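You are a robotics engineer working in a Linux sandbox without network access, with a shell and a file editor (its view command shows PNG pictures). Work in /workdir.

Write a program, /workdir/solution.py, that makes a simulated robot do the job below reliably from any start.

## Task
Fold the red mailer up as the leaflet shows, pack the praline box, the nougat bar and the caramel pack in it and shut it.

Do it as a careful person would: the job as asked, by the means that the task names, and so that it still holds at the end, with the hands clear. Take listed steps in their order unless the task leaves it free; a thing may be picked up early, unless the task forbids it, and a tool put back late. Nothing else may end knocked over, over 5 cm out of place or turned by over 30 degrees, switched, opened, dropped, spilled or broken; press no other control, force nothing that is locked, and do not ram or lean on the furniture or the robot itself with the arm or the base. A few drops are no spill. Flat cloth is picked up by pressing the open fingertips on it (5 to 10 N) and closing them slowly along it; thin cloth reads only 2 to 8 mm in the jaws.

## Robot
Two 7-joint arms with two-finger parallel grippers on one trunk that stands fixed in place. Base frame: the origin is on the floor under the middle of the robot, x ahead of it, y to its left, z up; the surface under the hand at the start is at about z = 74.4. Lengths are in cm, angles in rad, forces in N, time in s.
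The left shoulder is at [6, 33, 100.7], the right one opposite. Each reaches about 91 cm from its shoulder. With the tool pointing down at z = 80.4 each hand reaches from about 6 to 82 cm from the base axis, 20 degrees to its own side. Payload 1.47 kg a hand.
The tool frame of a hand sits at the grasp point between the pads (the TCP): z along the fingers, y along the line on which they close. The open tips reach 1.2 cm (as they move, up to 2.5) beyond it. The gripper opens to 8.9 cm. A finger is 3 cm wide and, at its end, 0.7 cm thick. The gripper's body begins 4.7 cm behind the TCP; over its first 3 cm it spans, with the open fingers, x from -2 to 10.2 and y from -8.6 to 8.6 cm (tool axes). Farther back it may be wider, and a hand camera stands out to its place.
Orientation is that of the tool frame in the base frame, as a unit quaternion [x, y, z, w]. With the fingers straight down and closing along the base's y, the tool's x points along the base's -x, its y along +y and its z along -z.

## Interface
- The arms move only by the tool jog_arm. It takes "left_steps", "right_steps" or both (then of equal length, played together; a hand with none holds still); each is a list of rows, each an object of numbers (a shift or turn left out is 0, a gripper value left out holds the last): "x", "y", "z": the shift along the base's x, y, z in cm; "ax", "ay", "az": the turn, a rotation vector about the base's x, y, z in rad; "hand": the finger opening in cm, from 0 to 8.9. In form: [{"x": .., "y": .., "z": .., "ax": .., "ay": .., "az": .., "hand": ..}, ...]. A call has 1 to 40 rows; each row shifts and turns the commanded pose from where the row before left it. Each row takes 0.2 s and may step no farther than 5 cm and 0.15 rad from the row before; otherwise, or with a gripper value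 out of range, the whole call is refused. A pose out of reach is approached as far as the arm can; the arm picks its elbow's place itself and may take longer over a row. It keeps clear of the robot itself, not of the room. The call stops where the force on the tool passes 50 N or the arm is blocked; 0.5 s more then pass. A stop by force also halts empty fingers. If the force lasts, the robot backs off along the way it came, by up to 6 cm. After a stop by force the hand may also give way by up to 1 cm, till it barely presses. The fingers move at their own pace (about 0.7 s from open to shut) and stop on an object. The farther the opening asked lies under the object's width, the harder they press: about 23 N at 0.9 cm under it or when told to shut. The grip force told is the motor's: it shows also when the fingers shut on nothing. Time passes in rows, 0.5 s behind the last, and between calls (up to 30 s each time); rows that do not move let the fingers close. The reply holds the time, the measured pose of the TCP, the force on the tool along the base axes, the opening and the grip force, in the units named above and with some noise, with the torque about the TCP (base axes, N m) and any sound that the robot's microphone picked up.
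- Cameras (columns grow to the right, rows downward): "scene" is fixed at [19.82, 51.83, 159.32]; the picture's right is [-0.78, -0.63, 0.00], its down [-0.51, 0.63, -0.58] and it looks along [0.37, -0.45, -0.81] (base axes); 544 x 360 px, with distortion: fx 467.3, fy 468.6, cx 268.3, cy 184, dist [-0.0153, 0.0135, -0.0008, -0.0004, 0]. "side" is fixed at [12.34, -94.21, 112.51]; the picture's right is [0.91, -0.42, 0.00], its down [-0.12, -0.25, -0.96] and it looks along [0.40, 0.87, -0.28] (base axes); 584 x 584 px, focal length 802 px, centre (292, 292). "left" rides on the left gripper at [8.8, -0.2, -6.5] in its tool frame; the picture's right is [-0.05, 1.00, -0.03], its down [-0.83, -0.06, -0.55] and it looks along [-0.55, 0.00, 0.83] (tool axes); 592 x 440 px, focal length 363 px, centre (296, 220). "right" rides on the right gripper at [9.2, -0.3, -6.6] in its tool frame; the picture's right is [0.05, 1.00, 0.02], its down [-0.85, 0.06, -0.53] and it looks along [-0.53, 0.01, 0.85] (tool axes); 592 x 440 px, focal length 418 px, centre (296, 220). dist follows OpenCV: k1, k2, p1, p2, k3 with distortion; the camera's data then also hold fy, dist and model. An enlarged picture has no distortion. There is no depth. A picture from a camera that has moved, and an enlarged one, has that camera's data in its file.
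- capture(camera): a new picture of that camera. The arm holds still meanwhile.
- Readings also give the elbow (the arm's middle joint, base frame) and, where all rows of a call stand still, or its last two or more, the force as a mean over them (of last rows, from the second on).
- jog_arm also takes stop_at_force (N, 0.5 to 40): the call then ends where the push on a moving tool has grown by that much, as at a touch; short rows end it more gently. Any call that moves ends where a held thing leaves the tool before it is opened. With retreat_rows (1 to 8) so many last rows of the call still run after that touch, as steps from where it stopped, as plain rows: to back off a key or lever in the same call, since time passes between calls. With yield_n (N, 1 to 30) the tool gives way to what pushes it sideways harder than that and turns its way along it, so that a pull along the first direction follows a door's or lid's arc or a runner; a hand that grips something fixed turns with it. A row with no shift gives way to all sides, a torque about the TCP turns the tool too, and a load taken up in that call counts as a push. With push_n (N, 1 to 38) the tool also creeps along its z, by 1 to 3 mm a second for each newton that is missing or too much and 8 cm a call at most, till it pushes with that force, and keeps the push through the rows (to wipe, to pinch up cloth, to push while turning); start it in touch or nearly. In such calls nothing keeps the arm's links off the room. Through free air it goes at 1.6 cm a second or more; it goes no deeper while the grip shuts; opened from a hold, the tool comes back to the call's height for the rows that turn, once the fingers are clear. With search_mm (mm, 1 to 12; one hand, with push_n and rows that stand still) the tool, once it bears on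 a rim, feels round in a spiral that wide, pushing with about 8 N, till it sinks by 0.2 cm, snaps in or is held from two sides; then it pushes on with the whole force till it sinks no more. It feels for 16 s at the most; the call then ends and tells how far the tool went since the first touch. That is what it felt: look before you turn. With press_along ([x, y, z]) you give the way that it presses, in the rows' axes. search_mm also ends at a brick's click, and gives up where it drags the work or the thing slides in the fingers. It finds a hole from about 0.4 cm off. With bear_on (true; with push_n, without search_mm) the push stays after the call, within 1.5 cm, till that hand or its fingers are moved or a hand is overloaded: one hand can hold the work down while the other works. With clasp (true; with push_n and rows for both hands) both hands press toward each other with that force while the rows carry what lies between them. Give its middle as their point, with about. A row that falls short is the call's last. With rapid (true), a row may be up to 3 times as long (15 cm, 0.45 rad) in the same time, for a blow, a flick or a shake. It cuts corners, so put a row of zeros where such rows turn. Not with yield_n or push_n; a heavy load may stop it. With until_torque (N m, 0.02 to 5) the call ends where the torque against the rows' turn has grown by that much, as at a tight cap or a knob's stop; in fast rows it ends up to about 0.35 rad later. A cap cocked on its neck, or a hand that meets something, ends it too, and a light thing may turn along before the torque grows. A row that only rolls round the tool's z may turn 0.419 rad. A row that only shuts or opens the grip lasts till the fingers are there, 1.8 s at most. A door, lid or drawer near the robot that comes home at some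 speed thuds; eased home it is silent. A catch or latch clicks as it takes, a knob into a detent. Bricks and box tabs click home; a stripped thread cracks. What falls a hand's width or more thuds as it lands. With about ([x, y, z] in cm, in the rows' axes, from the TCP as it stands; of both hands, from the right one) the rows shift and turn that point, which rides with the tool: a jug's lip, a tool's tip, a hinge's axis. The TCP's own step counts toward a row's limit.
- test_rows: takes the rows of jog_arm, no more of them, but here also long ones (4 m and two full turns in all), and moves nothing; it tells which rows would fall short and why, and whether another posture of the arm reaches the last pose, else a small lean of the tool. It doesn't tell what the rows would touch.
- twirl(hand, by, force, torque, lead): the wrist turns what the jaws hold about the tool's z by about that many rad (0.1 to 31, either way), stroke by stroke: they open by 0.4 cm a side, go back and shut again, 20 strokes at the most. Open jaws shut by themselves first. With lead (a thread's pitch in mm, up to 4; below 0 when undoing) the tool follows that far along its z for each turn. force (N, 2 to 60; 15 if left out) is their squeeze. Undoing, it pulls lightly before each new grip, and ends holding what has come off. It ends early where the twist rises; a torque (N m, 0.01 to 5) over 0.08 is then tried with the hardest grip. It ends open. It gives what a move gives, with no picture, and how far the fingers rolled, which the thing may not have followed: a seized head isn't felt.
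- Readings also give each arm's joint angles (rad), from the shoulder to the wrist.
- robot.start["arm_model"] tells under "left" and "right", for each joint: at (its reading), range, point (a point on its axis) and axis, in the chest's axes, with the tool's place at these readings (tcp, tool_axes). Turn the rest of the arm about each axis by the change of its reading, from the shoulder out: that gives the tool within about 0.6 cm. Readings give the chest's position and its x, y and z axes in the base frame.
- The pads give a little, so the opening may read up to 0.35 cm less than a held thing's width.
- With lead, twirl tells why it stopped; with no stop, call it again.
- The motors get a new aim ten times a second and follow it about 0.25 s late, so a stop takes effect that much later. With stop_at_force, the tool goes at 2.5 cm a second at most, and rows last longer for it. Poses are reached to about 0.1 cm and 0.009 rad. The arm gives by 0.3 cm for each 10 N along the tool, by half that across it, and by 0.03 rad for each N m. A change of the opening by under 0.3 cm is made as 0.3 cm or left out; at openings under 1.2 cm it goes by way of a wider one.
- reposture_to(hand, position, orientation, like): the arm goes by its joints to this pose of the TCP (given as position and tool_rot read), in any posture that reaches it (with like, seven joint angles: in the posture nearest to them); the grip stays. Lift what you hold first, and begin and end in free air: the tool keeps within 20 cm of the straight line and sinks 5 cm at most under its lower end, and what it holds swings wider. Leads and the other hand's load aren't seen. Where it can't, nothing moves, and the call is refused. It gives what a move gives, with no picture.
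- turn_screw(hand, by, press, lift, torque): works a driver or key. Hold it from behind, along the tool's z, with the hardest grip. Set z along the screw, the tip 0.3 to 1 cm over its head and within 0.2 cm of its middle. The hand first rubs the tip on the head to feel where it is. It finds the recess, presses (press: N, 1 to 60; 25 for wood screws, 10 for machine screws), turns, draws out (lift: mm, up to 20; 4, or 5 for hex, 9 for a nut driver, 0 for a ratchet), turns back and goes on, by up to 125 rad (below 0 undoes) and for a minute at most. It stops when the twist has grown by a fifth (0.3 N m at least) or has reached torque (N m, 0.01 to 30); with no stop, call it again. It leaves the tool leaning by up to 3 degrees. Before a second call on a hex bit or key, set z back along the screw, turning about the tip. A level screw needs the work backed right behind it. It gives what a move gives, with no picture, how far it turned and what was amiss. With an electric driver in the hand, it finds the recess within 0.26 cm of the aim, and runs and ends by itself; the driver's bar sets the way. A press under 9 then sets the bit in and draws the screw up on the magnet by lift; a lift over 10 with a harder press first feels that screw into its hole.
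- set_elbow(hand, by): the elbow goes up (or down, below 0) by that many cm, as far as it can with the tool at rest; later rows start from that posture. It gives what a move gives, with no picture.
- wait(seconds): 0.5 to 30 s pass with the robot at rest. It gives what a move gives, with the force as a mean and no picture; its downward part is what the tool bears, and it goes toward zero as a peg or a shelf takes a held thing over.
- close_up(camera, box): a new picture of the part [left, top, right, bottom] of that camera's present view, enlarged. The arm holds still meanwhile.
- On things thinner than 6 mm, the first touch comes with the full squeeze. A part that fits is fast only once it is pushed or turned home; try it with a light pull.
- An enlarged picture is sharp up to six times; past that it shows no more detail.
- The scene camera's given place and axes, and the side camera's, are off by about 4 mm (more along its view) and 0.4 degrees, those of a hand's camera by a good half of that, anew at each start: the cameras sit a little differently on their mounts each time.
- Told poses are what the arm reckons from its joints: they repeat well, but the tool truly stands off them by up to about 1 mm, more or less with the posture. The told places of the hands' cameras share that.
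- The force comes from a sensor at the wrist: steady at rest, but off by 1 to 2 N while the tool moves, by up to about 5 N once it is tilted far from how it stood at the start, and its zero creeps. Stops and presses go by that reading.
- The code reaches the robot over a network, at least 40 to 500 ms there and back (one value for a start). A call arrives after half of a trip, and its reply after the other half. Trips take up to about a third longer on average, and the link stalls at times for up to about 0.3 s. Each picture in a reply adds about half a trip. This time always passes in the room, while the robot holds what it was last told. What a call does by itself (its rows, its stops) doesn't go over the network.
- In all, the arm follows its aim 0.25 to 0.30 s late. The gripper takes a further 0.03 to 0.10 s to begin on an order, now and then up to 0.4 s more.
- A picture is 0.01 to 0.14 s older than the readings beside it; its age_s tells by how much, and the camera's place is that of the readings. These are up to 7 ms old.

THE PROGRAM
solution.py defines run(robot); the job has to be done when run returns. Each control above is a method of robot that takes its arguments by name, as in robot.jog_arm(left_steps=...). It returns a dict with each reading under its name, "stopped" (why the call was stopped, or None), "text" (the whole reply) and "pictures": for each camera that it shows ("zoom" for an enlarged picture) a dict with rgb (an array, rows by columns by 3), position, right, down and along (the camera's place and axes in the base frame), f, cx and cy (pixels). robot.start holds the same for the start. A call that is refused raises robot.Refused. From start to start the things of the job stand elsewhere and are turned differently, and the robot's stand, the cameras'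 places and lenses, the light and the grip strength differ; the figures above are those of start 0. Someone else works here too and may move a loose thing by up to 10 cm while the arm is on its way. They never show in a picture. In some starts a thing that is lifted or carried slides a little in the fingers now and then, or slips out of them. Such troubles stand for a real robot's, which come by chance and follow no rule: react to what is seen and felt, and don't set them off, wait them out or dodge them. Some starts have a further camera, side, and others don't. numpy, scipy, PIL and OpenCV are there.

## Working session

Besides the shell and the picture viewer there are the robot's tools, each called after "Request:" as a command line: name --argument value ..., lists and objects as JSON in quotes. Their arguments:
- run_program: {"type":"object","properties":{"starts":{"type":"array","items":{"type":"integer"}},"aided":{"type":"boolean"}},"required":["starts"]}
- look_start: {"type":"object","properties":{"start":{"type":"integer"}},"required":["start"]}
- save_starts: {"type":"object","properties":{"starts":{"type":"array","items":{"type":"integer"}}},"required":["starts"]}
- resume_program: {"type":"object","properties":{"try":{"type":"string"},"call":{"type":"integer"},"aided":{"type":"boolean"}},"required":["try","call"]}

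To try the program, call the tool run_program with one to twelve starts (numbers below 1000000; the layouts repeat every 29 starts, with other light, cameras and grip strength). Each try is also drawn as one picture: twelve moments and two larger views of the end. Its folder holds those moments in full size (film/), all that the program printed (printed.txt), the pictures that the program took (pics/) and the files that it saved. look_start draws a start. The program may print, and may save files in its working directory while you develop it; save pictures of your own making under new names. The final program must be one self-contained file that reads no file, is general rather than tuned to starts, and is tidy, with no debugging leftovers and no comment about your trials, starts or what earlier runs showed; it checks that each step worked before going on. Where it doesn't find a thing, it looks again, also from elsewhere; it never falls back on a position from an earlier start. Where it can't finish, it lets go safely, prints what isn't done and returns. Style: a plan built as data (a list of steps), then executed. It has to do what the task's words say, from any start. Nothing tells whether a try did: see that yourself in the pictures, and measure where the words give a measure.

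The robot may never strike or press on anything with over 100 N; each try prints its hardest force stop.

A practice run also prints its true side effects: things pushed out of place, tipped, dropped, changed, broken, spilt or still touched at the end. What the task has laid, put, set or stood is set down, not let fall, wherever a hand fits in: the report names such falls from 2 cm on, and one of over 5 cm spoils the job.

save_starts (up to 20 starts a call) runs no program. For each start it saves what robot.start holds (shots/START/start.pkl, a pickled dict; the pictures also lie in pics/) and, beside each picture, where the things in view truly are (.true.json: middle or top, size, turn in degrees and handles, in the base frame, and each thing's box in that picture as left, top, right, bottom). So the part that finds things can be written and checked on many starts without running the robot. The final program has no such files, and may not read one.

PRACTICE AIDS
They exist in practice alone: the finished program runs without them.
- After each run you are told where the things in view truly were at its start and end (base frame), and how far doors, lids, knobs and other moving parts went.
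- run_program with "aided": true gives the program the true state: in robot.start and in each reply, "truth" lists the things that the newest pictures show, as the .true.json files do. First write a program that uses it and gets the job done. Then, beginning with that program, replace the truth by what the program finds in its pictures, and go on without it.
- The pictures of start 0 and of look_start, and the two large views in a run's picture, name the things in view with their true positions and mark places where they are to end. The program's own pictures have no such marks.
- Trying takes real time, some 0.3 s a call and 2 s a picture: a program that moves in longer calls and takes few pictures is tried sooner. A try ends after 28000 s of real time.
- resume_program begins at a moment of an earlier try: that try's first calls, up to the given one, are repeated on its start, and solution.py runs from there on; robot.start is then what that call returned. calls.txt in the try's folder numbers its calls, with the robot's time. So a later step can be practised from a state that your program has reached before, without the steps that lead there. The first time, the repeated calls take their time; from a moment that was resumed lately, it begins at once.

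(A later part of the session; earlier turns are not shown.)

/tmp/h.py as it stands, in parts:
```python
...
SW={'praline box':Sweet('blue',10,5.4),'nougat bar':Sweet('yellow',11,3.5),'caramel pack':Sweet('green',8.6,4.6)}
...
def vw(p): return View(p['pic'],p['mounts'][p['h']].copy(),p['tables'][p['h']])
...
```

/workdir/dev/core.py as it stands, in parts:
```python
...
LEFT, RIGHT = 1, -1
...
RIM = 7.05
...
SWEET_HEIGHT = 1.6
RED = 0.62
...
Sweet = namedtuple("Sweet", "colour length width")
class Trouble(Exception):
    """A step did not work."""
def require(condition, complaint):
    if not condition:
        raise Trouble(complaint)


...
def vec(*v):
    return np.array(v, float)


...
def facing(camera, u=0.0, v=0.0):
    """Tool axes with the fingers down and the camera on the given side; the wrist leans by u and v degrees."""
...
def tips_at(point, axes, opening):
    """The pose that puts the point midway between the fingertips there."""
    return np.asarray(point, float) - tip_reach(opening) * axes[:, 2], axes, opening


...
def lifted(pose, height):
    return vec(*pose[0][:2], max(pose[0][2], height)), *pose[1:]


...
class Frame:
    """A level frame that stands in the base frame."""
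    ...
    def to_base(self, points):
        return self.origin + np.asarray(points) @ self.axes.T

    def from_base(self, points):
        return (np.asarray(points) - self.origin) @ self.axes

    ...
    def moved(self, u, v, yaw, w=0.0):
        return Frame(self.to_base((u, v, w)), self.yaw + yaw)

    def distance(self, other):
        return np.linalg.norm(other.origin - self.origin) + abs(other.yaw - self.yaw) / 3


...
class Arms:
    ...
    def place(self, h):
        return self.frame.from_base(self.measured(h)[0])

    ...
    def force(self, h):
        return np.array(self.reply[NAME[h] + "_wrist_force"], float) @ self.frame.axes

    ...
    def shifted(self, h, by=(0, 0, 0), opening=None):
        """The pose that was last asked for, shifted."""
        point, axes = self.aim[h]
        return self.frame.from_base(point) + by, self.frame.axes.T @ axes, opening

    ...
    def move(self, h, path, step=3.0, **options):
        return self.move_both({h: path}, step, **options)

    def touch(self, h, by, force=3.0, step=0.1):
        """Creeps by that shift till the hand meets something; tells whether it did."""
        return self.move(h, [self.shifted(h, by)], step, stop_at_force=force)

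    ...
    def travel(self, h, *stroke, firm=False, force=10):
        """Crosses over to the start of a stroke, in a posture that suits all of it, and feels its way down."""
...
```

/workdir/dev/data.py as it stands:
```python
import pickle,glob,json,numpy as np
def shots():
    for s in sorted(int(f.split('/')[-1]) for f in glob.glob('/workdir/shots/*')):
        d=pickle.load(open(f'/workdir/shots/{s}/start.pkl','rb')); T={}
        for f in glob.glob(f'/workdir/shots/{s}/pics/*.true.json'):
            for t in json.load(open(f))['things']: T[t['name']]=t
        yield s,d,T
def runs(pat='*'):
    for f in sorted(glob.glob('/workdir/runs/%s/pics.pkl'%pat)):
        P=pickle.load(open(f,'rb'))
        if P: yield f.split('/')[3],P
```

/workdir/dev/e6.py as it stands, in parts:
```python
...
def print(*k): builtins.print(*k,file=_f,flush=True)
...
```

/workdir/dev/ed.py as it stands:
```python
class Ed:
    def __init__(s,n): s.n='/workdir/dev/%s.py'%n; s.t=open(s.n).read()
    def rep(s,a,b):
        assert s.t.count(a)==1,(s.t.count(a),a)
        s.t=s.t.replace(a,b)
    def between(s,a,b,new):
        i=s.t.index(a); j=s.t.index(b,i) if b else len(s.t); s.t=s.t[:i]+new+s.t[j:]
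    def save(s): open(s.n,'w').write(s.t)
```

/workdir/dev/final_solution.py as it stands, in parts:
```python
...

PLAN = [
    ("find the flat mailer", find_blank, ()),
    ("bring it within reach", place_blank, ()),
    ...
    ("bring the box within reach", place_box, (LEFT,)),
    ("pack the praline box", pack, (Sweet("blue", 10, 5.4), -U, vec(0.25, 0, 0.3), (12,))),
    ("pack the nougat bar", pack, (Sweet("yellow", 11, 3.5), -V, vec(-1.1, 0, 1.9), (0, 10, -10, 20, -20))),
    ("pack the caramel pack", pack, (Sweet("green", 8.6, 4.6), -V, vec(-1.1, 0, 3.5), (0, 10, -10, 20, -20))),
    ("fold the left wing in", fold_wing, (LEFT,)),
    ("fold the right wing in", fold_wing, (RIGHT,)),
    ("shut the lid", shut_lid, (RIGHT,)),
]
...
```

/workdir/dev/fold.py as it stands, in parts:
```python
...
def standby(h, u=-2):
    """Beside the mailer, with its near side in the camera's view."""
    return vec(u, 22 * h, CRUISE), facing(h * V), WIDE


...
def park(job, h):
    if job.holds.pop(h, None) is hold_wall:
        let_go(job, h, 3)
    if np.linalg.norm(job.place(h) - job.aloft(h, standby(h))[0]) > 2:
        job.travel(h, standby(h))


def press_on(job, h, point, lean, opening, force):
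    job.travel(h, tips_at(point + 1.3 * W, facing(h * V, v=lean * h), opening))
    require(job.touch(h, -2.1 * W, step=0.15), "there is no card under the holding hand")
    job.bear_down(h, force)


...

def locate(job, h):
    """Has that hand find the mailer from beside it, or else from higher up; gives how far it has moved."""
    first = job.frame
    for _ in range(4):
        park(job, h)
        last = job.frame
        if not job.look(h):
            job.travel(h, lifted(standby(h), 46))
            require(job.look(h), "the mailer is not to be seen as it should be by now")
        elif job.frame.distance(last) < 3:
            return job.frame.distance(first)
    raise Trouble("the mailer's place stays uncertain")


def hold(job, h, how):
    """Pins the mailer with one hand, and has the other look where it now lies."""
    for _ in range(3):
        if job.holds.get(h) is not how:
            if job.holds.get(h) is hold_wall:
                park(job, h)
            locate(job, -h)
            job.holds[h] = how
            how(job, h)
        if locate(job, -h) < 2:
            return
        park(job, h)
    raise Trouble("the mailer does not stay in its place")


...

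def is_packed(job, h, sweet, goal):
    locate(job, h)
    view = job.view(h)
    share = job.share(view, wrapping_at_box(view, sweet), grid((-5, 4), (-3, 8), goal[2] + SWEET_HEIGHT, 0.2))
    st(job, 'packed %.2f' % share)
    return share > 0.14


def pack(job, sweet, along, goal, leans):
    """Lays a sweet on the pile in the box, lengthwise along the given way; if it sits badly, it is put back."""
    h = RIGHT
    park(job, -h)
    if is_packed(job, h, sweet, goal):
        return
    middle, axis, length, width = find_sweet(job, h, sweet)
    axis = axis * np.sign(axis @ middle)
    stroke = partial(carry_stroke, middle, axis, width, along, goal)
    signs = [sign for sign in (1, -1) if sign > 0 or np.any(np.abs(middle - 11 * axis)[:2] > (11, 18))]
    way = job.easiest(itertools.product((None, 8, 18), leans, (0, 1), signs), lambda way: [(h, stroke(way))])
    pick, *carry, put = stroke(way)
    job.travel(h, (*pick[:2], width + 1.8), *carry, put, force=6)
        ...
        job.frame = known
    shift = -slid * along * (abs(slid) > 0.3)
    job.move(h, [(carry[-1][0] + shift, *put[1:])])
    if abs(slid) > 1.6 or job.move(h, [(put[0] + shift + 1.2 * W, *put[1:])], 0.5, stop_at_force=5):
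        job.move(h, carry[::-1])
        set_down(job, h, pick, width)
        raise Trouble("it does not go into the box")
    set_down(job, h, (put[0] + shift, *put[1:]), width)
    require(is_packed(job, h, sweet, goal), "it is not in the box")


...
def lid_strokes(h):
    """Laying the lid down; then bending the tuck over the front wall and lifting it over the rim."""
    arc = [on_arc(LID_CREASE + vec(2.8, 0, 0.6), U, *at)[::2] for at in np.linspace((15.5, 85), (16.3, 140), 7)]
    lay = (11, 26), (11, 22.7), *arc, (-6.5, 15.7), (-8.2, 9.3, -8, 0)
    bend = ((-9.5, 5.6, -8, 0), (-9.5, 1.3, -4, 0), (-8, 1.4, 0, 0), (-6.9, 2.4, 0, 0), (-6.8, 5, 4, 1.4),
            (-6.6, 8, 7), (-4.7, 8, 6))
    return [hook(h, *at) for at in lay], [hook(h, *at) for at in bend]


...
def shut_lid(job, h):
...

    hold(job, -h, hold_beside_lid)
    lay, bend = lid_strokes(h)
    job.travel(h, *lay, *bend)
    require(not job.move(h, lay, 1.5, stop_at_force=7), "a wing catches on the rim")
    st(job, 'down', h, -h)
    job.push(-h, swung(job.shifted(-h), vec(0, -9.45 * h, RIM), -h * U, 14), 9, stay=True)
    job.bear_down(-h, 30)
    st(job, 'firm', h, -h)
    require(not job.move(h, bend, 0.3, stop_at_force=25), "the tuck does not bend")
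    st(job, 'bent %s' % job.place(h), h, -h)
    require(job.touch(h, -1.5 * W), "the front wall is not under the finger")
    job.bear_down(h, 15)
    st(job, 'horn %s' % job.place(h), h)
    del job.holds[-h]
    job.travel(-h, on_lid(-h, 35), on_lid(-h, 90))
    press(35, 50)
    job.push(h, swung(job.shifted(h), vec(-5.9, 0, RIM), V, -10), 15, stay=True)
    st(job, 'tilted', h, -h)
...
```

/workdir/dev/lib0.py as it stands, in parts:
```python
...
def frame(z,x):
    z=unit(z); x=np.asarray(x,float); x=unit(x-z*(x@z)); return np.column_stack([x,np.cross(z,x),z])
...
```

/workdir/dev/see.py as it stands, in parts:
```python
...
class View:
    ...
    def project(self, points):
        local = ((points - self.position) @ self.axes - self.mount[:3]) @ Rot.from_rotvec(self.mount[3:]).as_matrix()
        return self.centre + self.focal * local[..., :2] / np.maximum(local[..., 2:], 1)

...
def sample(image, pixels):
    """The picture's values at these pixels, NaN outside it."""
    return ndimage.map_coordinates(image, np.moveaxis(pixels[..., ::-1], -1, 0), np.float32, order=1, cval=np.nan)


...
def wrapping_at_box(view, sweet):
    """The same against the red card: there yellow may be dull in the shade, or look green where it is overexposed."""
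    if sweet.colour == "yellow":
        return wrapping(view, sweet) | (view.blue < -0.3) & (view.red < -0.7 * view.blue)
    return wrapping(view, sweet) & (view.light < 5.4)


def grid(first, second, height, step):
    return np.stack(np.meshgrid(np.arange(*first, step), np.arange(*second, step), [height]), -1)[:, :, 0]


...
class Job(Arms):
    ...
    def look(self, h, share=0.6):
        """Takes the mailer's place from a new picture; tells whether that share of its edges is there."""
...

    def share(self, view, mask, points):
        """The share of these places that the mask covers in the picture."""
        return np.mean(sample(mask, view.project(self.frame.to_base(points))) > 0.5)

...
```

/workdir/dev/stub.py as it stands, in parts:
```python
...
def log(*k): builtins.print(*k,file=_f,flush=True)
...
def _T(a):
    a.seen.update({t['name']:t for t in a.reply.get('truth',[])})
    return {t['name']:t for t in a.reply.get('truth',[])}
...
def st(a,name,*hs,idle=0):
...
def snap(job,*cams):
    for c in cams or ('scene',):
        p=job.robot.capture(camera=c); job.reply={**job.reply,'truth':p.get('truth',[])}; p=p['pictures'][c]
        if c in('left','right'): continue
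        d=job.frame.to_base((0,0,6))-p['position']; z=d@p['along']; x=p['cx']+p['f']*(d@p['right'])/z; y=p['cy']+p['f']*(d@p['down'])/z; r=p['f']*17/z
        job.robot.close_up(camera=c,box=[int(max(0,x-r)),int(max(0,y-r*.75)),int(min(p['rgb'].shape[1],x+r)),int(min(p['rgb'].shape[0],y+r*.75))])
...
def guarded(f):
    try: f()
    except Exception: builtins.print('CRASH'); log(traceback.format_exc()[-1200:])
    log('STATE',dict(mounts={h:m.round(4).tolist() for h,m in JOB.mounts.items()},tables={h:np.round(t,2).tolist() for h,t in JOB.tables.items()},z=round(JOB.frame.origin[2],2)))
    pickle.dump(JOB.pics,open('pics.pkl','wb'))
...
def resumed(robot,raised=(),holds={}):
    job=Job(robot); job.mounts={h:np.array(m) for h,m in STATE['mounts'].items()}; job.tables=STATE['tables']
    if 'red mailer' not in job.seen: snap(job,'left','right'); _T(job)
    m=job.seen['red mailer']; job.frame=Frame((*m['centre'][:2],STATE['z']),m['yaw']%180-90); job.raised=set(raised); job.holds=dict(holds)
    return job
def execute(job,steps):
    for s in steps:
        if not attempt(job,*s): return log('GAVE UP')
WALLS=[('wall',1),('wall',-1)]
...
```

```bash
cd /workdir && python3 - <<'E'
import sys; sys.path.insert(0,'dev')
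from ed import Ed
e=Ed('see')
e.between('    def share(self',None,'''    def covered(self, view, mask, points):
        """Which of these places the mask covers in the picture."""
        return sample(mask, view.project(self.frame.to_base(points))) > 0.5

    def sees_card(self, h, points):
        view = self.view(h)
        st(self, 'card %.2f' % self.covered(view, view.red > RED, points).mean())
        return self.covered(view, view.red > RED, points).mean() > 0.35
''')
e.save()
e=Ed('fold')
e.between('def is_packed(','def pack(','''def packed_at(job, h, sweet, goal):
    """Where the sweet lies in the box, taking it to lie crosswise, or None if it does not show there."""
    locate(job, h)
    view, layer = job.view(h), grid((-5, 4), (-6, 8.5), goal[2] + SWEET_HEIGHT, 0.2)
    top = layer[job.covered(view, wrapping_at_box(view, sweet), layer)]
    st(job, 'packed %d' % len(top))
    if len(top) < 330:
        return None
    return np.median(top[:, 0]), h * (np.percentile(h * top[:, 1], 2) + sweet.length / 2)


''')
e.rep("    if is_packed(job, h, sweet, goal):","    if packed_at(job, h, sweet, goal):")
e.rep('''    require(is_packed(job, h, sweet, goal), "it is not in the box")
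''','''    require(packed_at(job, h, sweet, goal), "it is not in the box")


def tidy_pile(job, h, sweet, goal):
    """Draws the top sweet back with a fingertip if it has got into the way of a wing."""
    for _ in range(3):
        u, v = packed_at(job, h, sweet, goal) or goal[:2]
        st(job, 'pile %.1f %.1f' % (u, v))
        if abs(v) < 2:
            return
        park(job, -h)
        job.travel(h, tips_at((u, np.clip(v, -2, 2), RIM), facing(-U, u=-10), 0))
        require(job.touch(h, -4 * W, 1.5), "the top sweet is not under the finger")
        st(job, 'on top %s' % job.place(h), h)
        job.move(h, [job.shifted(h, -v * V)], 0.5, stop_at_force=8)
    raise Trouble("the top sweet stays in the way of a wing")
''')
e.save()
e=Ed('plan')
e.rep('''PLAN = [
''','''PRALINES, NOUGAT, CARAMELS = Sweet("blue", 10, 5.4), Sweet("yellow", 11, 3.45), Sweet("green", 8.6, 4.65)
PLAN = [
''')
e.rep('(Sweet("blue", 10, 5.4), -U','(PRALINES, -U'); e.rep('(Sweet("yellow", 11, 3.5), -V','(NOUGAT, -V'); e.rep('(Sweet("green", 8.6, 4.6), -V','(CARAMELS, -V')
e.rep('''    ("shut the lid"''','''    ("clear the way for the wings", tidy_pile, (RIGHT, CARAMELS, vec(-1.1, 0, 3.5))),
    ("shut the lid"''')
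e.save()
E
cat > /tmp/c6.py <<'E'
exec(open('/tmp/h.py').read())
from data import *
R=collections.defaultdict(list)
for r,P in runs('0[78]*'):
    for p in P:
        F=Frame(*p['frame'])
        if p['h']!=-1 or p['carry'] or p['pic']['along'][2]<-.99 or np.linalg.norm(F.from_base(p['tool'][0])-standby(-1)[0])>3: continue
        if p['step'].startswith('pack'): n=p['step'][9:]; tag='pack'
        elif p['step']=='shut the lid' and abs(p['truth']['red mailer lid']['now'])<9: n='caramel pack'; tag='lid'
        else: continue
        t=p['truth'][n]; d=F.from_base(t['centre']); v=vw(p); layer=grid((-5,4),(-6,8.5),{'p':.3,'n':1.9,'c':3.5}[n[0]]+1.6,.2)
        top=layer[sample(wrapping_at_box(v,SW[n]),v.project(F.to_base(layer)))>.5]; inb=bool(np.linalg.norm(d[:2])<6)
        R[tag,n[0],inb].append([len(top),np.median(top[:,0])-d[0],np.percentile(top[:,1],98)-SW[n].length/2-d[1]] if inb else [len(top)])
for k in sorted(R): print(k,len(R[k]),*np.percentile(R[k],[0,50,100],axis=0).T)
E
python3 /tmp/c6.py; grep "== shut the lid" runs/082_start61/log.txt
cat > dev/e12.py <<'E'
def run(robot):
    def f():
        job=resumed(robot,WALLS+[('side',1),('side',-1)],{LEFT:hold_wall}); h=RIGHT
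        def s(n):
            park(job,h); snap(job,'right'); _T(job); log(' ',n,[(job.frame.from_base(t['centre']).round(1),t['yaw'],t['tilt']) for t in map(job.seen.get,('praline box','nougat bar','caramel pack')) if t])
        for d in (3.3,-3.8):
            park(job,LEFT)
            job.travel(h, tips_at((-1.2,-d/2,RIM), facing(-U, u=-10), 0)); job.touch(h,-4*W,1.5); job.move(h,[job.shifted(h,d*V)],.5); s('shifted')
            execute(job,PLAN[-2:-1]); s('tidied')
        execute(job,PLAN[-1:])
    guarded(f)
E
dev/rs 082_start61 e12.py
```

```text
('lid', 'c', False) 2 [0. 1. 2.]
('lid', 'c', True) 64 [ 764.  934. 1205.] [-0.34 -0.03  0.31] [-0.73 -0.25  0.4 ]
('pack', 'c', False) 80 [ 0.  0. 22.]
('pack', 'c', True) 66 [ 738.  940. 1203.] [-0.44 -0.04  0.38] [-0.82 -0.25  0.39]
('pack', 'n', False) 86 [  0.   0. 236.]
('pack', 'n', True) 68 [ 865. 1008. 1238.] [-0.18  0.03  0.25] [-0.57 -0.07  0.46]
('pack', 'p', False) 82 [0. 0. 0.]
('pack', 'p', True) 72 [ 930.  1089.5 1260. ] [-1.08 -0.71 -0.22] [-2.91 -2.55 -2.18]
== shut the lid 459 1009
```

```bash
cd /workdir && sed -i 's/len(top) < 330/len(top) < 450/' dev/fold.py && dev/rs 082_start61 e12.py
```

```text
(no output)
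```

Request:
resume_program --try "082_start61" --call 459 --aided true

```text
start 61: the program ran to its end; ended at 1169 s after 84 calls; force stops 0; side effects: none; picture: runs/088_start61/film.png
truly, at the start (base frame, cm): red mailer middle [49.6, 13.0, 73.8], turned -78.0 degrees; praline box middle [60.7, -12.6, 74.5], turned -121.0 degrees; red mailer inside top [50.0, 13.0, 74.0], turned -78.0 degrees; nougat bar middle [59.7, -27.4, 74.5], turned 31.0 degrees; caramel pack middle [37.2, -17.5, 74.4], turned 102.0 degrees; red mailer front wall middle [40.5, 11.0, 73.8], turned to 0.0 degrees (shut 90.0, open 0.0); red mailer right front ear middle [43.1, -0.4, 73.8], turned to -0.0 degrees (shut 90.0, open 0.0); red mailer left front ear middle [38.1, 22.3, 73.8], turned to -0.0 degrees (shut 90.0, open 0.0); red mailer right outer wall middle [52.4, 0.5, 73.8], turned to -0.0 degrees (shut 90.0, open 0.0); red mailer left outer wall middle [46.9, 25.5, 73.8], turned to -0.0 degrees (shut 90.0, open 0.0); red mailer back wall middle [58.8, 15.0, 73.8], turned to -0.0 degrees (shut 90.0, open 0.0); red mailer right wall top middle [53.2, -3.2, 73.8], turned to 0.0 degrees (shut 90.0, open 0.0); red mailer left wall top middle [46.0, 29.2, 73.8], turned to -0.0 degrees (shut 90.0, open 0.0); red mailer right back ear middle [61.1, 3.6, 73.8], turned to 0.0 degrees (shut 90.0, open 0.0); red mailer left back ear middle [56.1, 26.3, 73.8], turned to 0.0 degrees (shut 90.0, open 0.0); red mailer right inner wall middle [54.0, -6.9, 73.8], turned to 0.0 degrees (shut 90.0, open 0.0)
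truly, at the end (base frame, cm): red mailer middle [58.1, 14.1, 73.8], turned -73.0 degrees; praline box middle [57.0, 13.6, 74.8], turned 17.0 degrees; red mailer inside top [58.4, 14.2, 74.0], turned -73.0 degrees; nougat bar middle [54.4, 13.0, 76.5], turned 107.0 degrees; caramel pack middle [55.4, 13.3, 78.1], turned 109.0 degrees; red mailer tuck flap middle [51.8, 12.2, 88.3], turned to 12.3 degrees (shut 90.0, open 0.0); red mailer right lid wing middle [59.9, 6.6, 81.9], turned to 100.3 degrees (shut 90.0, open 0.0); red mailer right wall top middle [60.7, 5.5, 80.7], turned to 91.6 degrees (shut 90.0, open 0.0); red mailer left lid wing middle [55.4, 21.4, 81.9], turned to 99.5 degrees (shut 90.0, open 0.0); red mailer left wall top middle [55.4, 22.7, 80.7], turned to 90.3 degrees (shut 90.0, open 0.0); red mailer right front ear middle [57.6, 4.5, 77.1], turned to 89.5 degrees (shut 90.0, open 0.0); red mailer right outer wall middle [60.8, 5.1, 77.3], turned to 89.6 degrees (shut 90.0, open 0.0); red mailer lid middle [59.1, 14.4, 84.0], turned to 54.8 degrees (shut 90.0, open 0.0); red mailer right inner wall middle [60.6, 5.8, 77.3], turned to 87.8 degrees (shut 90.0, open 0.0); red mailer left front ear middle [52.3, 21.8, 77.1], turned to 89.5 degrees (shut 90.0, open 0.0); red mailer left outer wall middle [55.3, 23.0, 77.3], turned to 89.6 degrees (shut 90.0, open 0.0)
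truly, parts that move: red mailer front wall turns from 90 (shut) to 0 (open) degrees: 0 at the start, 0 to 133 on the way, 90.3 at the end; red mailer right front ear turns from 90 (shut) to 0 (open) degrees: -0 at the start, -0 to 157.8 on the way, 89.5 at the end; red mailer left front ear turns from 90 (shut) to 0 (open) degrees: -0 at the start, -1.7 to 157.5 on the way, 89.5 at the end; red mailer right outer wall turns from 90 (shut) to 0 (open) degrees: -0 at the start, -4.3 to 90.5 on the way, 89.6 at the end; red mailer left outer wall turns from 90 (shut) to 0 (open) degrees: -0 at the start, -0 to 90.5 on the way, 89.6 at the end; red mailer back wall turns from 90 (shut) to 0 (open) degrees: -0 at the start, -0.1 to 131.8 on the way, 90.9 at the end; red mailer right wall top turns from 90 (shut) to 0 (open) degrees: 0 at the start, -1.2 to 93.6 on the way, 91.6 at the end; red mailer left wall top turns from 90 (shut) to 0 (open) degrees: -0 at the start, -2.1 to 93.2 on the way, 90.3 at the end
Could not shut the lid: the front wall is not under the finger
Could not shut the lid: the mailer is not to be seen as it should be by now
Could not shut the lid: the mailer is not to be seen as it should be by now
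Could not shut the lid: the mailer is not to be seen as it should be by now
```

```bash
cd /workdir && grep -v "look \|way " runs/088_start61/log.txt | cut -c1-170
```

```text
  shifted [(array([-0.1, -0.3,  1.1]), 18.0, 0), (array([-1.2, -0.1,  2.8]), 107.0, 0), (array([-1.2, -0.1,  4.4]), 107.0, 0)]
  packed 869  [-0.1  0.2  0.1] 0/0 LLW=100 RLW=101
  pile -1.2 -0.3  [-0.1  0.2  0.1] 0/0 LLW=100 RLW=101
  tidied [(array([-0.2, -0.1,  1.1]), 18.0, 0), (array([-1.3,  0.1,  2.8]), 107.0, 0), (array([-1.3,  0.1,  4.4]), 107.0, 0)]
  shifted [(array([-0.2, -0.1,  1.1]), 18.0, 0), (array([-1.3,  0.1,  2.8]), 107.0, 0), (array([-1.3,  0.1,  4.4]), 107.0, 0)]
  packed 924  [-0.1  0.2  0.1] 0/0 LLW=100 RLW=101
  pile -1.2 -0.3  [-0.1  0.2  0.1] 0/0 LLW=100 RLW=101
  tidied [(array([-0.2, -0.1,  1.1]), 18.0, 0), (array([-1.3,  0.1,  2.8]), 107.0, 0), (array([-1.3,  0.1,  4.4]), 107.0, 0)]
== shut the lid 29 1073
   ! 41 jog_arm ['row 11 (left hand): LEFT'] ['r'] [0.1, -0.4, 6.0] [0.7, 0.4, -0.6] [([50.0, 12.8], -78.0)]
  down r F[-0.3  1.1  0.2] w0.00 l F[-2.6  1.2  7.9] w8.04 [-1.  -0.4  0.1] -6/0 L=83 LLW=100 RLW=101 TF=3
  firm r F[ 0.1  0.6 -0.2] w0.00 l F[-3.8  2.  13.6] w7.88 [-0.1 -0.7  0.1] -11/0 L=83 LLW=100 RLW=101 TF=3
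  bent [-5.82 -3.31 10.41] r F[-1.   0.1 -1. ] w0.00 l F[ 0.6 -0.1  1.2] w7.96 [ 7.1 -1.4  0.1] -1/0 L=71 LLW=100 RLW=100 TF=13
  joints [0.192, 0.243, 0.024, 2.47, 0.318, 0.37, 1.806] [0.635, 0.532, 0.115, 1.745, 0.19, 0.899, 0.302] [-0.18 10.4   2.14] [-5.9  -3.27  8.88]
  TROUBLE the front wall is not under the finger l F[0.3 0.1 0.4] w7.96 r F[-0.8  0.7 -0.3] w0.00 [ 7.2 -1.5  0.1] -1/0 L=72 LLW=100 RLW=100 TF=13
== shut the lid 60 1149
  joints [-0.012, -0.396, -0.002, 2.201, -0.003, 1.337, 1.862] [0.511, 0.312, -0.073, 0.962, 0.026, 1.868, 1.716] [-2.   21.9  31.02] [ -4.94 -22.47  46.01]
  TROUBLE the mailer is not to be seen as it should be by now l F[ 0.3 -0.1  0.3] w8.57 r F[-0.3  0.8 -1.1] w8.57 [ 7.4 -1.4  0.1] -0/0 L=55 LLW=100 TF=12
== shut the lid 68 1156
  joints [-0.012, -0.396, -0.002, 2.201, -0.003, 1.337, 1.862] [0.506, 0.314, -0.065, 0.96, 0.024, 1.868, 1.724] [-2.   21.9  31.02] [ -4.94 -22.48  46.04]
  TROUBLE the mailer is not to be seen as it should be by now l F[0.3 0.1 0.2] w8.57 r F[-0.   0.5 -1. ] w8.57 [ 7.4 -1.4  0.1] -0/0 L=55 LLW=100 TF=12
== shut the lid 76 1162
  joints [-0.012, -0.398, -0.002, 2.201, -0.003, 1.337, 1.862] [0.501, 0.312, -0.056, 0.962, 0.021, 1.866, 1.726] [-2.   21.9  31.02] [ -4.91 -22.5   45.99]
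  TROUBLE the mailer is not to be seen as it should be by now l F[0.3 0.1 0.1] w8.57 r F[-0.2  0.7 -0.9] w8.57 [ 7.4 -1.4  0.1] -0/0 L=55 LLW=100 TF=12
GAVE UP
STATE {'mounts': {1: [-0.1413, -0.0717, -0.2461, 0.0044, 0.0023, -0.0033], -1: [-0.1829, 0.0845, 0.4454, 0.0017, 0.0063, -0.0063]}, 'tables': {1: [0.23, -0.15], -1: [0.26
```

```bash
cd /workdir && grep -A7 "== shut the lid 29" runs/088_start61/log.txt | cut -c1-170; grep -A6 "== shut the lid" runs/082_start61/log.txt | cut -c1-170; sed -n 459,480p runs/082_start61/calls.txt | cut -d' ' -f1,2,4| tr '\n' ';'; echo; cat runs/088_start61/calls.txt | tail -84 | head -48 | cut -d' ' -f1,2,4| tr '\n' ';'; ls runs/088_start61/film; grep -h "^  down r" runs/07[0168]*/log.txt runs/082*/log.txt | cut -c9-110 | awk '{print}' | sed 's/LLW.*//' | paste - - | head -20
```

```text
== shut the lid 29 1073
  look right 1.00  [-0.1  0.2  0.1] 0/0 LLW=100 RLW=101
  look right 1.00  [-0.1  0.2  0.1] -0/0 LLW=100 RLW=101
   ! 41 jog_arm ['row 11 (left hand): LEFT'] ['r'] [0.1, -0.4, 6.0] [0.7, 0.4, -0.6] [([50.0, 12.8], -78.0)]
  down r F[-0.3  1.1  0.2] w0.00 l F[-2.6  1.2  7.9] w8.04 [-1.  -0.4  0.1] -6/0 L=83 LLW=100 RLW=101 TF=3
  firm r F[ 0.1  0.6 -0.2] w0.00 l F[-3.8  2.  13.6] w7.88 [-0.1 -0.7  0.1] -11/0 L=83 LLW=100 RLW=101 TF=3
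  bent [-5.82 -3.31 10.41] r F[-1.   0.1 -1. ] w0.00 l F[ 0.6 -0.1  1.2] w7.96 [ 7.1 -1.4  0.1] -1/0 L=71 LLW=100 RLW=100 TF=13
  joints [0.192, 0.243, 0.024, 2.47, 0.318, 0.37, 1.806] [0.635, 0.532, 0.115, 1.745, 0.19, 0.899, 0.302] [-0.18 10.4   2.14] [-5.9  -3.27  8.88]
== shut the lid 459 1009
  look right 1.00  [-0.1  0.2  0.1] 0/0 LLW=100 RLW=101
  look right 1.00  [-0.1  0.2  0.1] 0/0 LLW=100 RLW=101
  down r F[-0.2  0.7  0.2] w0.00 l F[0.5 0.7 9. ] w7.83 [-0.1  0.1  0.1] 0/0 L=83 LLW=100 TF=3
  firm r F[-0.2  0.5  0.1] w0.00 l F[-3.4  2.7 28.5] w8.40 [-0.1  0.1  0.1] 0/0 L=83 LLW=100 TF=3
  bent [-5.93 -3.22 10.54] r F[-2.5  0.7 -0.6] w0.00 l F[-3.6  2.8 28.9] w8.40 [-0.   0.1  0.1] 0/0 L=44 LLW=100 RLW=101 TF=112
  horn [-6.   -3.19  9.58] r F[-3.7  0.9 13.4] w0.00 [-0.   0.1  0.1] 0/0 LLW=100 RLW=101 TF=110
459 1009.4 capture;460 1010.8 jog_arm;461 1012.0 jog_arm;462 1013.8 jog_arm;463 1019.6 reposture_to;464 1021.0 jog_arm;465 1021.2 capture;466 1022.8 reposture_to;467 1024.6 jog_arm;468 1026.5 jog_arm;469 1029.7 jog_arm;470 1031.6 jog_arm;471 1033.0 jog_arm;472 1033.2 capture;473 1036.3 reposture_to;474 1037.8 jog_arm;475 1039.7 jog_arm;476 1052.8 jog_arm;477 1054.8 jog_arm;478 1056.7 jog_arm;479 1058.1 jog_arm;480 1066.8 jog_arm;
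460 1010.8 jog_arm;461 1012.1 jog_arm;462 1013.9 jog_arm;463 1019.6 reposture_to;464 1020.9 jog_arm;465 1026.7 reposture_to;466 1028.7 jog_arm;467 1030.6 jog_arm;468 1034.9 jog_arm;469 1037.0 jog_arm;470 1039.0 jog_arm;471 1044.6 reposture_to;472 1046.2 jog_arm;473 1046.4 capture;474 1046.7 capture;475 1047.2 capture;476 1047.5 capture;477 1053.4 reposture_to;478 1055.4 jog_arm;479 1057.3 jog_arm;480 1061.4 jog_arm;481 1063.8 jog_arm;482 1065.7 jog_arm;483 1071.5 reposture_to;484 1073.0 jog_arm;485 1073.3 capture;486 1073.6 capture;487 1074.1 capture;488 1074.5 capture;489 1074.8 capture;490 1076.5 reposture_to;491 1078.2 jog_arm;492 1080.2 jog_arm;493 1083.2 jog_arm;494 1085.2 jog_arm;495 1086.6 jog_arm;496 1086.8 capture;497 1090.0 reposture_to;498 1091.6 jog_arm;499 1093.8 jog_arm;500 1099.2 jog_arm;501 1107.7 jog_arm;502 1109.7 jog_arm;503 1111.5 jog_arm;504 1112.9 jog_arm;505 1121.7 jog_arm;506 1128.4 jog_arm;507 1132.1 jog_arm;00_0s.png
01_36s.png
02_85s.png
03_135s.png
04_217s.png
05_313s.png
06_503s.png
07_694s.png
08_854s.png
09_1001s.png
10_1153s.png
11_1169s.png
 F[ 0.1 -0.6  0.3] w0.00 l F[-0.7 -0.   8.7] w8.12 [ 0.  -0.1  0.2] -0/0 L=83 	 F[-1.9  0.1  0.8] w0.00 l F[-0.5  1.1  8.4] w8.06 [-0.1  0.2  0.1] 0/0 L=82 LIW=97 
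 F[ 0.6  0.1 -0.3] w0.00 l F[-0.4 -0.3  9.2] w8.15 [-0.1  0.1  0.2] 0/0 L=82 	 F[-0.4 -0.7  0. ] w0.00 l F[-1.9 -0.6  9.2] w7.94 [-0.2  0.2  0.1] 1/0 L=82 
 F[-0.7 -0.4  1.2] w0.00 l F[-1.  -0.1  9. ] w8.03 [-0.1  0.1  0.1] 1/0 L=82 	 F[ 0.3 -0.4  0.5] w0.00 l F[-0.   0.3  8.8] w8.12 [-0.1  0.3  0.1] 1/0 L=82 LIW=100 
 F[-0.2 -1.1  0.9] w0.00 l F[ 0.5 -1.5  9.2] w7.93 [-0.   0.1  0.2] -0/0 L=82 	 F[-0.5  0.6  1.9] w0.00 l F[-0.9  0.8  9.3] w8.06 [-0.1  0.3  0.1] 0/0 L=82 
 F[ 0.3 -0.9  1.5] w0.00 l F[-0.5  1.2  9.3] w7.89 [-0.2  0.2  0.2] 1/0 L=82 	 F[-0.3  0.8  0.8] w0.00 l F[-1.2  0.   9.2] w8.15 [0.1 0.1 0.1] 1/0 L=82 
 F[0.2 0.3 0.9] w0.00 l F[ 0.3 -0.1  8.3] w8.08 [-0.2  0.1  0.1] 0/0 L=82 	 F[0.4 0.2 0.8] w0.00 l F[-1.2  0.1  8.4] w8.11 [-0.1  0.1  0.1] 1/0 L=82 
 F[ 0.8 -0.7  1.1] w0.00 l F[-1.5  0.9  8.2] w8.16 [-0.1  0.1  0.1] 0/0 L=82 	 F[ 0.9 -0.3  0.8] w0.00 l F[-0.5  0.4  9.1] w8.08 [0.  0.1 0.2] 0/0 L=82 
 F[ 0.4 -0.8  0.4] w0.00 l F[-0.6 -0.   8.7] w8.11 [-0.1  0.1  0.1] 0/0 L=83 	 F[-0.4  0.4  0.7] w0.00 l F[-1.5  0.6  9. ] w8.08 [-0.1  0.1  0.1] 1/0 L=82 
 F[ 0.2 -0.6  1. ] w0.00 l F[-0.5  1.1  9. ] w8.12 [0.  0.  0.1] 1/0 L=82 	 F[-0.2 -0.3  1.6] w0.00 l F[-0.3  0.4  8.9] w8.07 [-0.2  0.   0.2] 0/0 L=82 
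 F[-0.3  0.3  0.6] w0.00 l F[-0.8 -1.2  8.9] w7.85 [0.  0.3 0.1] 0/0 L=82 LIW=96 	 F[-0.2  0.5  0.8] w0.00 l F[-0.3 -0.2  8.6] w8.08 [0.1 0.2 0.2] -0/0 L=82 
 F[-1.2  0.7  1.3] w0.00 l F[-0.6  0.2  9.2] w7.87 [-0.   0.2  0.1] 0/0 L=82 	 F[ 0.5 -0.1  1.1] w0.00 l F[-2.5  0.7  9.6] w8.12 [-0.1  0.2  0.1] 0/0 L=82 
 F[-0.2  0.7  0.2] w0.00 l F[0.5 0.7 9. ] w7.83 [-0.1  0.1  0.1] 0/0 L=83 	 F[-0.3  1.8  1.6] w0.00 l F[-1.1  1.1  9. ] w8.15 [-0.   0.1  0.1] 1/0 L=82 
 F[ 1.5 -2.   3.7] w0.00 l F[-1.4  0.3  8.7] w8.14 [-0.1  0.2  0.1] -0/0 L=78 	 F[ 0.7 -0.4  0.2] w0.00 l F[-1.3 -0.2  9.4] w8.17 [0.  0.3 0.1] 0/0 L=78 
 F[ 0.3 -0.1  0.1] w0.00 l F[-1.4  0.2  8.3] w8.06 [0.1 0.2 0.1] 1/0 L=80 	 F[ 0.5 -0.4 -0.1] w0.00 l F[-1.4  0.2  8.7] w8.14 [0.1 0.2 0.1] -0/0 L=80 
 F[-0.8  0.4  1. ] w0.00 l F[-0.2  0.6  8.8] w8.13 [-0.   0.2  0.1] 1/0 L=82 	 F[-0.1  0.1  0.7] w0.00 l F[-0.5 -0.1  8.6] w8.12 [-0.1  0.1  0.1] 1/0 L=82 
 F[0.1 0.1 0.3] w0.00 l F[-1.5  1.3  8.5] w8.12 [0.  0.1 0.1] 1/0 L=82 	 F[0.4 0.5 0.5] w0.00 l F[-1.7  1.4  9.2] w8.15 [-0.1  0.3  0.1] 0/0 L=82 
 F[-1.3 -0.8  1.1] w0.00 l F[-0.9  0.5  8.9] w8.00 [-0.1  0.1  0.1] -0/0 L=82 	 F[0.8 0.3 1.1] w0.00 l F[-1.8  1.1  8.7] w8.16 [0.1 0.1 0.1] 0/0 L=82 
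 F[-0.2  0.6  0.9] w0.00 l F[-0.8  0.3  9.5] w8.07 [0.  0.1 0.1] 0/0 L=82 	 F[ 0.4 -0.3  1.1] w0.00 l F[-1.2 -0.8  8.8] w8.07 [-0.   0.1  0.1] 1/0 L=82 
```

```bash
cd /workdir && python3 - <<'E'
import sys; sys.path.insert(0,'dev')
from ed import Ed
e=Ed('fold')
e.between('def locate(','def hold(','''def look_round(job, h):
    for u in (8, -10, -2):
        job.travel(h, lifted(standby(h, u), 42))
        if job.look(h):
            return
    raise Trouble("the mailer is not to be seen as it should be by now")


def locate(job, h):
    """Has that hand find the mailer from beside it, or else from higher up; gives how far it has moved."""
    first = job.frame
    for _ in range(4):
        park(job, h)
        last = job.frame
        if not job.look(h):
            look_round(job, h)
        elif job.frame.distance(last) < 3:
            return job.frame.distance(first)
    raise Trouble("the mailer's place stays uncertain")


''')
e.rep('''    """Laying the lid down; then bending the tuck over the front wall and lifting it over the rim."""''','''    """Laying the lid down, close to the holding hand; then bending the tuck and lifting it over the front rim."""''')
e.rep('''    lay = (11, 26), (11, 22.7), *arc, (-6.5, 15.7), (-8.2, 9.3, -8, 0)
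''','''    lay = [(*at, -8, -4) for at in ((11, 26), (11, 22.7), *arc, (-6.5, 15.7))] + [(-8.2, 9.3, -8, 0)]
''')
e.rep('''    st(job, 'firm', h, -h)
''','''    st(job, 'firm', h, -h)
    require(job.force(-h)[2] > 20, "the box slid out from under the holding hand")
''')
e.rep('''        st(job, 'on top %s' % job.place(h), h)
        job.move(h, [job.shifted(h, -v * V)], 0.5, stop_at_force=8)
''','''        job.move(h, [job.shifted(h, vec(0, back, -0.15)) for back in (0, 0, -v)], 0.4, stop_at_force=12)
        st(job, 'on top %s' % job.place(h), h)
''')
e.save()
E
cat > dev/e12.py <<'E'
def hold_beside_lid(job, h): press_on(job, h, vec(0, 10.05 * h, RIM), 22, 8, 5)
def run(robot):
    def f():
        job=resumed(robot,WALLS+[('side',1),('side',-1)],{LEFT:hold_wall}); h=RIGHT
        def s(n):
            park(job,h); snap(job,'right'); _T(job); log(' ',n,[(job.frame.from_base(t['centre']).round(1).tolist(),t['yaw'],t['tilt']) for t in map(job.seen.get,('praline box','nougat bar','caramel pack')) if t])
        for d in (3.3,-3.8):
            park(job,LEFT)
            job.travel(h, tips_at((-1.2,-d/2,RIM), facing(-U, u=-10), 0)); job.touch(h,-4*W,1.5); job.move(h,[job.shifted(h,vec(0,b,-.15)) for b in(0,0,d)],.4); st(job,'x',h); s('shifted')
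            execute(job,PLAN[-2:-1]); s('tidied')
        execute(job,PLAN[-1:])
    guarded(f)
E
dev/rs 082_start61 e12.py
```

```text
(no output)
```

Request:
resume_program --try "082_start61" --call 459 --aided true

```text
start 61: the program ran to its end; ended at 1235 s after 90 calls; force stops 0; side effects: none; picture: runs/089_start61/film.png
truly, at the start (base frame, cm): red mailer middle [49.6, 13.0, 73.8], turned -78.0 degrees; praline box middle [60.7, -12.6, 74.5], turned -121.0 degrees; red mailer inside top [50.0, 13.0, 74.0], turned -78.0 degrees; nougat bar middle [59.7, -27.4, 74.5], turned 31.0 degrees; caramel pack middle [37.2, -17.5, 74.4], turned 102.0 degrees; red mailer front wall middle [40.5, 11.0, 73.8], turned to 0.0 degrees (shut 90.0, open 0.0); red mailer right front ear middle [43.1, -0.4, 73.8], turned to -0.0 degrees (shut 90.0, open 0.0); red mailer left front ear middle [38.1, 22.3, 73.8], turned to -0.0 degrees (shut 90.0, open 0.0); red mailer right outer wall middle [52.4, 0.5, 73.8], turned to -0.0 degrees (shut 90.0, open 0.0); red mailer left outer wall middle [46.9, 25.5, 73.8], turned to -0.0 degrees (shut 90.0, open 0.0); red mailer back wall middle [58.8, 15.0, 73.8], turned to -0.0 degrees (shut 90.0, open 0.0); red mailer right wall top middle [53.2, -3.2, 73.8], turned to 0.0 degrees (shut 90.0, open 0.0); red mailer left wall top middle [46.0, 29.2, 73.8], turned to -0.0 degrees (shut 90.0, open 0.0); red mailer right back ear middle [61.1, 3.6, 73.8], turned to 0.0 degrees (shut 90.0, open 0.0); red mailer left back ear middle [56.1, 26.3, 73.8], turned to 0.0 degrees (shut 90.0, open 0.0); red mailer right inner wall middle [54.0, -6.9, 73.8], turned to 0.0 degrees (shut 90.0, open 0.0)
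truly, at the end (base frame, cm): caramel pack middle [49.8, 13.2, 78.1], turned 108.0 degrees; red mailer right wall top middle [53.5, 4.9, 80.7], turned to 91.5 degrees (shut 90.0, open 0.0); red mailer left wall top middle [47.8, 22.0, 80.7], turned to 90.6 degrees (shut 90.0, open 0.0); red mailer right outer wall middle [53.6, 4.6, 77.3], turned to 89.6 degrees (shut 90.0, open 0.0); red mailer left outer wall middle [47.6, 22.4, 77.3], turned to 89.6 degrees (shut 90.0, open 0.0); red mailer right lid wing middle [53.2, 6.2, 78.0], turned to 100.6 degrees (shut 90.0, open 0.0); red mailer left lid wing middle [48.3, 20.9, 78.0], turned to 99.7 degrees (shut 90.0, open 0.0); red mailer right inner wall middle [53.4, 5.3, 77.3], turned to 87.9 degrees (shut 90.0, open 0.0); red mailer left inner wall middle [47.9, 21.7, 77.3], turned to 88.8 degrees (shut 90.0, open 0.0); red mailer lid middle [50.7, 13.5, 80.5], turned to 91.5 degrees (shut 90.0, open 0.0); gingerbread roof plank middle [46.4, 47.1, 74.1], turned -8.0 degrees; gingerbread roof plank middle [52.5, 46.4, 74.1], turned -4.0 degrees; red mailer front wall middle [45.0, 11.6, 77.2], turned to 89.4 degrees (shut 90.0, open 0.0); red mailer tuck flap middle [45.3, 11.7, 77.2], turned to 88.1 degrees (shut 90.0, open 0.0); gingerbread roof plank middle [41.0, 52.1, 74.1], turned -15.0 degrees; red mailer back wall middle [56.2, 15.4, 77.3], turned to 90.8 degrees (shut 90.0, open 0.0)
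truly, parts that move: red mailer front wall turns from 90 (shut) to 0 (open) degrees: 0 at the start, 0 to 91.1 on the way, 89.4 at the end; red mailer right front ear turns from 90 (shut) to 0 (open) degrees: -0 at the start, -0 to -0 on the way, -0 at the end; red mailer left front ear turns from 90 (shut) to 0 (open) degrees: -0 at the start, -0 to 90.1 on the way, 89.5 at the end; red mailer right outer wall turns from 90 (shut) to 0 (open) degrees: -0 at the start, -0 to 89.6 on the way, 89.6 at the end; red mailer left outer wall turns from 90 (shut) to 0 (open) degrees: -0 at the start, -0 to 90.4 on the way, 89.6 at the end; red mailer back wall turns from 90 (shut) to 0 (open) degrees: -0 at the start, -0 to 91.1 on the way, 90.8 at the end; red mailer right wall top turns from 90 (shut) to 0 (open) degrees: 0 at the start, 0 to 91.6 on the way, 91.5 at the end; red mailer left wall top turns from 90 (shut) to 0 (open) degrees: -0 at the start, -0 to 91.9 on the way, 90.6 at the end
```

```bash
cd /workdir && grep -v "look \|way " runs/089_start61/log.txt | cut -c1-150
```

```text
  x r F[-1.5 -0.9  2.9] w0.00 [0.  0.  0.1] 0/0 LLW=100
  shifted [([-0.1, -0.3, 1.1], 18.0, 0), ([-1.2, -0.1, 2.8], 107.0, 0), ([-1.2, 2.8, 4.4], 107.0, 0)]
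  packed 924  [-0.1  0.2  0.1] 0/0 LLW=100 RLW=101
  pile -1.2 2.7  [-0.1  0.2  0.1] 0/0 LLW=100 RLW=101
  on top [-1.6  -0.63  7.96] r F[-0.3  2.1  1.5] w0.00 [-0.1  0.2  0.1] 0/0 RLW=101
  packed 874  [-0.1  0.2  0.1] 0/0 LLW=100 RLW=101
  pile -1.0 0.3  [-0.1  0.2  0.1] 0/0 LLW=100 RLW=101
  tidied [([-0.2, -0.1, 1.1], 18.0, 0), ([-1.3, 0.0, 2.8], 107.0, 0), ([-1.1, 0.6, 4.4], 107.0, 0)]
  x r F[-1.2  2.   2.6] w0.00 [-0.1  0.2  0.1] 0/0 LLW=100 RLW=101
  shifted [([-0.2, -0.1, 1.1], 18.0, 0), ([-1.3, 0.0, 2.8], 107.0, 0), ([-0.8, -2.3, 4.4], 107.0, 0)]
  packed 806  [-0.1  0.2  0.1] 0/0 LLW=100 RLW=101
  pile -0.8 -2.7  [-0.1  0.2  0.1] 0/0 LLW=100 RLW=101
  on top [-1.25  0.72  7.96] r F[-0.7 -0.7  2.3] w0.00 [-0.1  0.2  0.1] 0/0 LLW=100
  packed 879  [-0.1  0.2  0.1] -0/0 LLW=100 RLW=101
  pile -1.0 -0.1  [-0.1  0.2  0.1] -0/0 LLW=100 RLW=101
  tidied [([-0.2, -0.1, 1.1], 18.0, 0), ([-1.3, 0.0, 2.8], 107.0, 0), ([-0.8, 0.1, 4.4], 107.0, 0)]
== shut the lid 49 1131
  down r F[-0.3  0.6 -0.2] w0.00 l F[0.3 0.9 4.4] w8.04 [-0.1  0.1  0.1] 0/0 L=83 LLW=100 RLW=101 TF=3
  firm r F[ 0.1  0.6 -0.2] w0.00 l F[-5.1  2.5 29.5] w8.48 [-0.1  0.1  0.1] 0/0 L=83 LLW=100 RLW=101 TF=3
  bent [-5.93 -3.22 10.49] r F[-2.6 -0.1  0. ] w0.00 l F[-4.8  2.2 29.2] w8.48 [-0.   0.1  0.1] 0/0 L=45 LLW=100 RLW=101 TF=112
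  horn [-6.08 -3.15  9.59] r F[-2.9  0.3 13.2] w0.00 [-0.   0.1  0.1] 0/0 L=54 LLW=100 RLW=101 TF=110
   ! 70 jog_arm ['row 2 (left hand): LEFT'] ['l'] [-0.1, 0.0, 0.6] [-4.1, -1.6, 15.5] [([50.4, 13.4], -72.0)]
  pressed to 50 l F[ 3.  -0.7  3.3] w0.00 r F[-4.6 -0.4 15.7] w0.00 [-0.   0.1  0.1] 0/0 L=54 LLW=100 RLW=101 TF=110
  tilted r F[-2.6  0.2 15.6] w0.00 l F[ 0.8 -0.2  1.2] w0.00 [-0.   0.1  0.1] 0/0 L=52 LLW=100 RLW=101 TF=110
  pressed to 69 l F[ 2.5 -0.1  3. ] w0.00 r F[-2.5  0.3 15.9] w0.00 [-0.   0.1  0.1] 0/0 L=68 LLW=100 RLW=101 TF=112
  pressed to 86 l F[0.2 0.3 2. ] w0.00 r F[-0.2  0.9 -0.8] w8.57 [0.2 0.1 0.1] 1/0 L=86 LLW=100 RLW=101 TF=93
  home -0.14 l F[ 0.4 -0.2  1.2] w0.00 [0.2 0.1 0.1] 1/0 L=92 LLW=100 RLW=101 TF=88
  card 0.00  [0.  0.2 0.1] -0/0 L=92 LLW=100 RLW=101
STATE {'mounts': {1: [-0.1413, -0.0717, -0.2461, 0.0044, 0.0023, -0.0033], -1: [-0.1829, 0.0845, 0.4454, 0.0017, 0.0063, -0.0063]}, 'tables': {1: [0.2
```

```bash
cd /workdir && cat dev/mc.py | head -50; dev/mk; cat dev/s
```

```text
from emu import *
rng=np.random.default_rng(int(sys.argv[1]))
for i in range(int(sys.argv[2])):
    go(int(rng.integers(15)),(round(rng.uniform(33,58)),round(rng.uniform(2,28)),round(rng.uniform(-48,40))))
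#!/usr/bin/env python3
import sys,glob,re,os
n=sys.argv[1] if len(sys.argv)>1 else sorted(os.listdir('/workdir/runs'))[-1][:3]
for d in sorted(glob.glob('/workdir/runs/%s*'%n)):
    t=open(d+'/log.txt').read(); f=lambda p:' '.join(re.findall(p,t))
    rolls=[(re.findall(r'  press \d+',r),'click' in r) for r in re.findall(r'== roll.*?(?=\n==|\Z)',t,re.S)]
    looks=sorted(re.findall(r'look \w+ (\S+)',t))
    print(d.split('_')[1],'found',f(r'found (\S+ dz \S+)'),'drags',t.count('dragged'),'takes',t.count('taken'),'looks',*looks[:3],'card',f(r'card (\S+)'),'ready',f(r'ready (\S+ \S+)'),'moved'*('  moved' in t),'rolls',*['%d%s'%(len(a),'c'*c) for a,c in rolls],'slid',f(r'slid (\S+)'),'packed',f(r'packed (0.(?!00)\d+)'),'bent',f(r'bent .*? r F\[ *(\S+)'),'home',f(r'home (-?0\S+)'))
    step=''
    for l in t.split('\n'):
        if l[:2]=='==': step=l
        if 'TROUBLE' in l or 'Error' in l: print('   ',step,l[:230])
```

```bash
cd /workdir && sed -i "s/f(r'packed (0.(?!00)\\\\d+)')/f(r'packed (\\\\d\\\\d+)'),'pile',f(r'pile \\\\S+ (\\\\S+)')/; s/'ready',f(r'ready (\\\\S+ \\\\S+)'),//" dev/s && grep -c pile dev/s; nproc; cd dev; for s in 11 12; do (timeout 560 python3 mc.py $s 8 > /tmp/mc$s.txt 2>&1 &) ; done; sleep 420; cat /tmp/mc11.txt /tmp/mc12.txt | cut -c1-200 | head -50
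```

```text
1
2
Traceback (most recent call last):
  File "/workdir/dev/mc.py", line 4, in <module>
    go(int(rng.integers(15)),(round(rng.uniform(33,58)),round(rng.uniform(2,28)),round(rng.uniform(-48,40))))
    ~~^^^^^^^^^^^^^^^^^^^^^^^^^^^^^^^^^^^^^^^^^^^^^^^^^^^^^^^^^^^^^^^^^^^^^^^^^^^^^^^^^^^^^^^^^^^^^^^^^^^^^^^
  File "/workdir/dev/emu.py", line 65, in go
    job.step=what; f=job.frame; step(job,*args); m.T['red mailer']['centre'][:2]=job.frame.origin[:2]; m.T['red mailer']['yaw']=job.frame.yaw-90
                                ~~~~^^^^^^^^^^^
  File "<string>", line 1231, in pack
  File "<string>", line 1220, in packed_at
  File "<string>", line 536, in wrapping_at_box
  File "<string>", line 524, in wrapping
AttributeError: 'FV' object has no attribute 'table'
Traceback (most recent call last):
  File "/workdir/dev/mc.py", line 4, in <module>
    go(int(rng.integers(15)),(round(rng.uniform(33,58)),round(rng.uniform(2,28)),round(rng.uniform(-48,40))))
    ~~^^^^^^^^^^^^^^^^^^^^^^^^^^^^^^^^^^^^^^^^^^^^^^^^^^^^^^^^^^^^^^^^^^^^^^^^^^^^^^^^^^^^^^^^^^^^^^^^^^^^^^^
  File "/workdir/dev/emu.py", line 65, in go
    job.step=what; f=job.frame; step(job,*args); m.T['red mailer']['centre'][:2]=job.frame.origin[:2]; m.T['red mailer']['yaw']=job.frame.yaw-90
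                                ~~~~^^^^^^^^^^^
  File "<string>", line 1231, in pack
  File "<string>", line 1220, in packed_at
  File "<string>", line 536, in wrapping_at_box
  File "<string>", line 524, in wrapping
AttributeError: 'FV' object has no attribute 'table'
```

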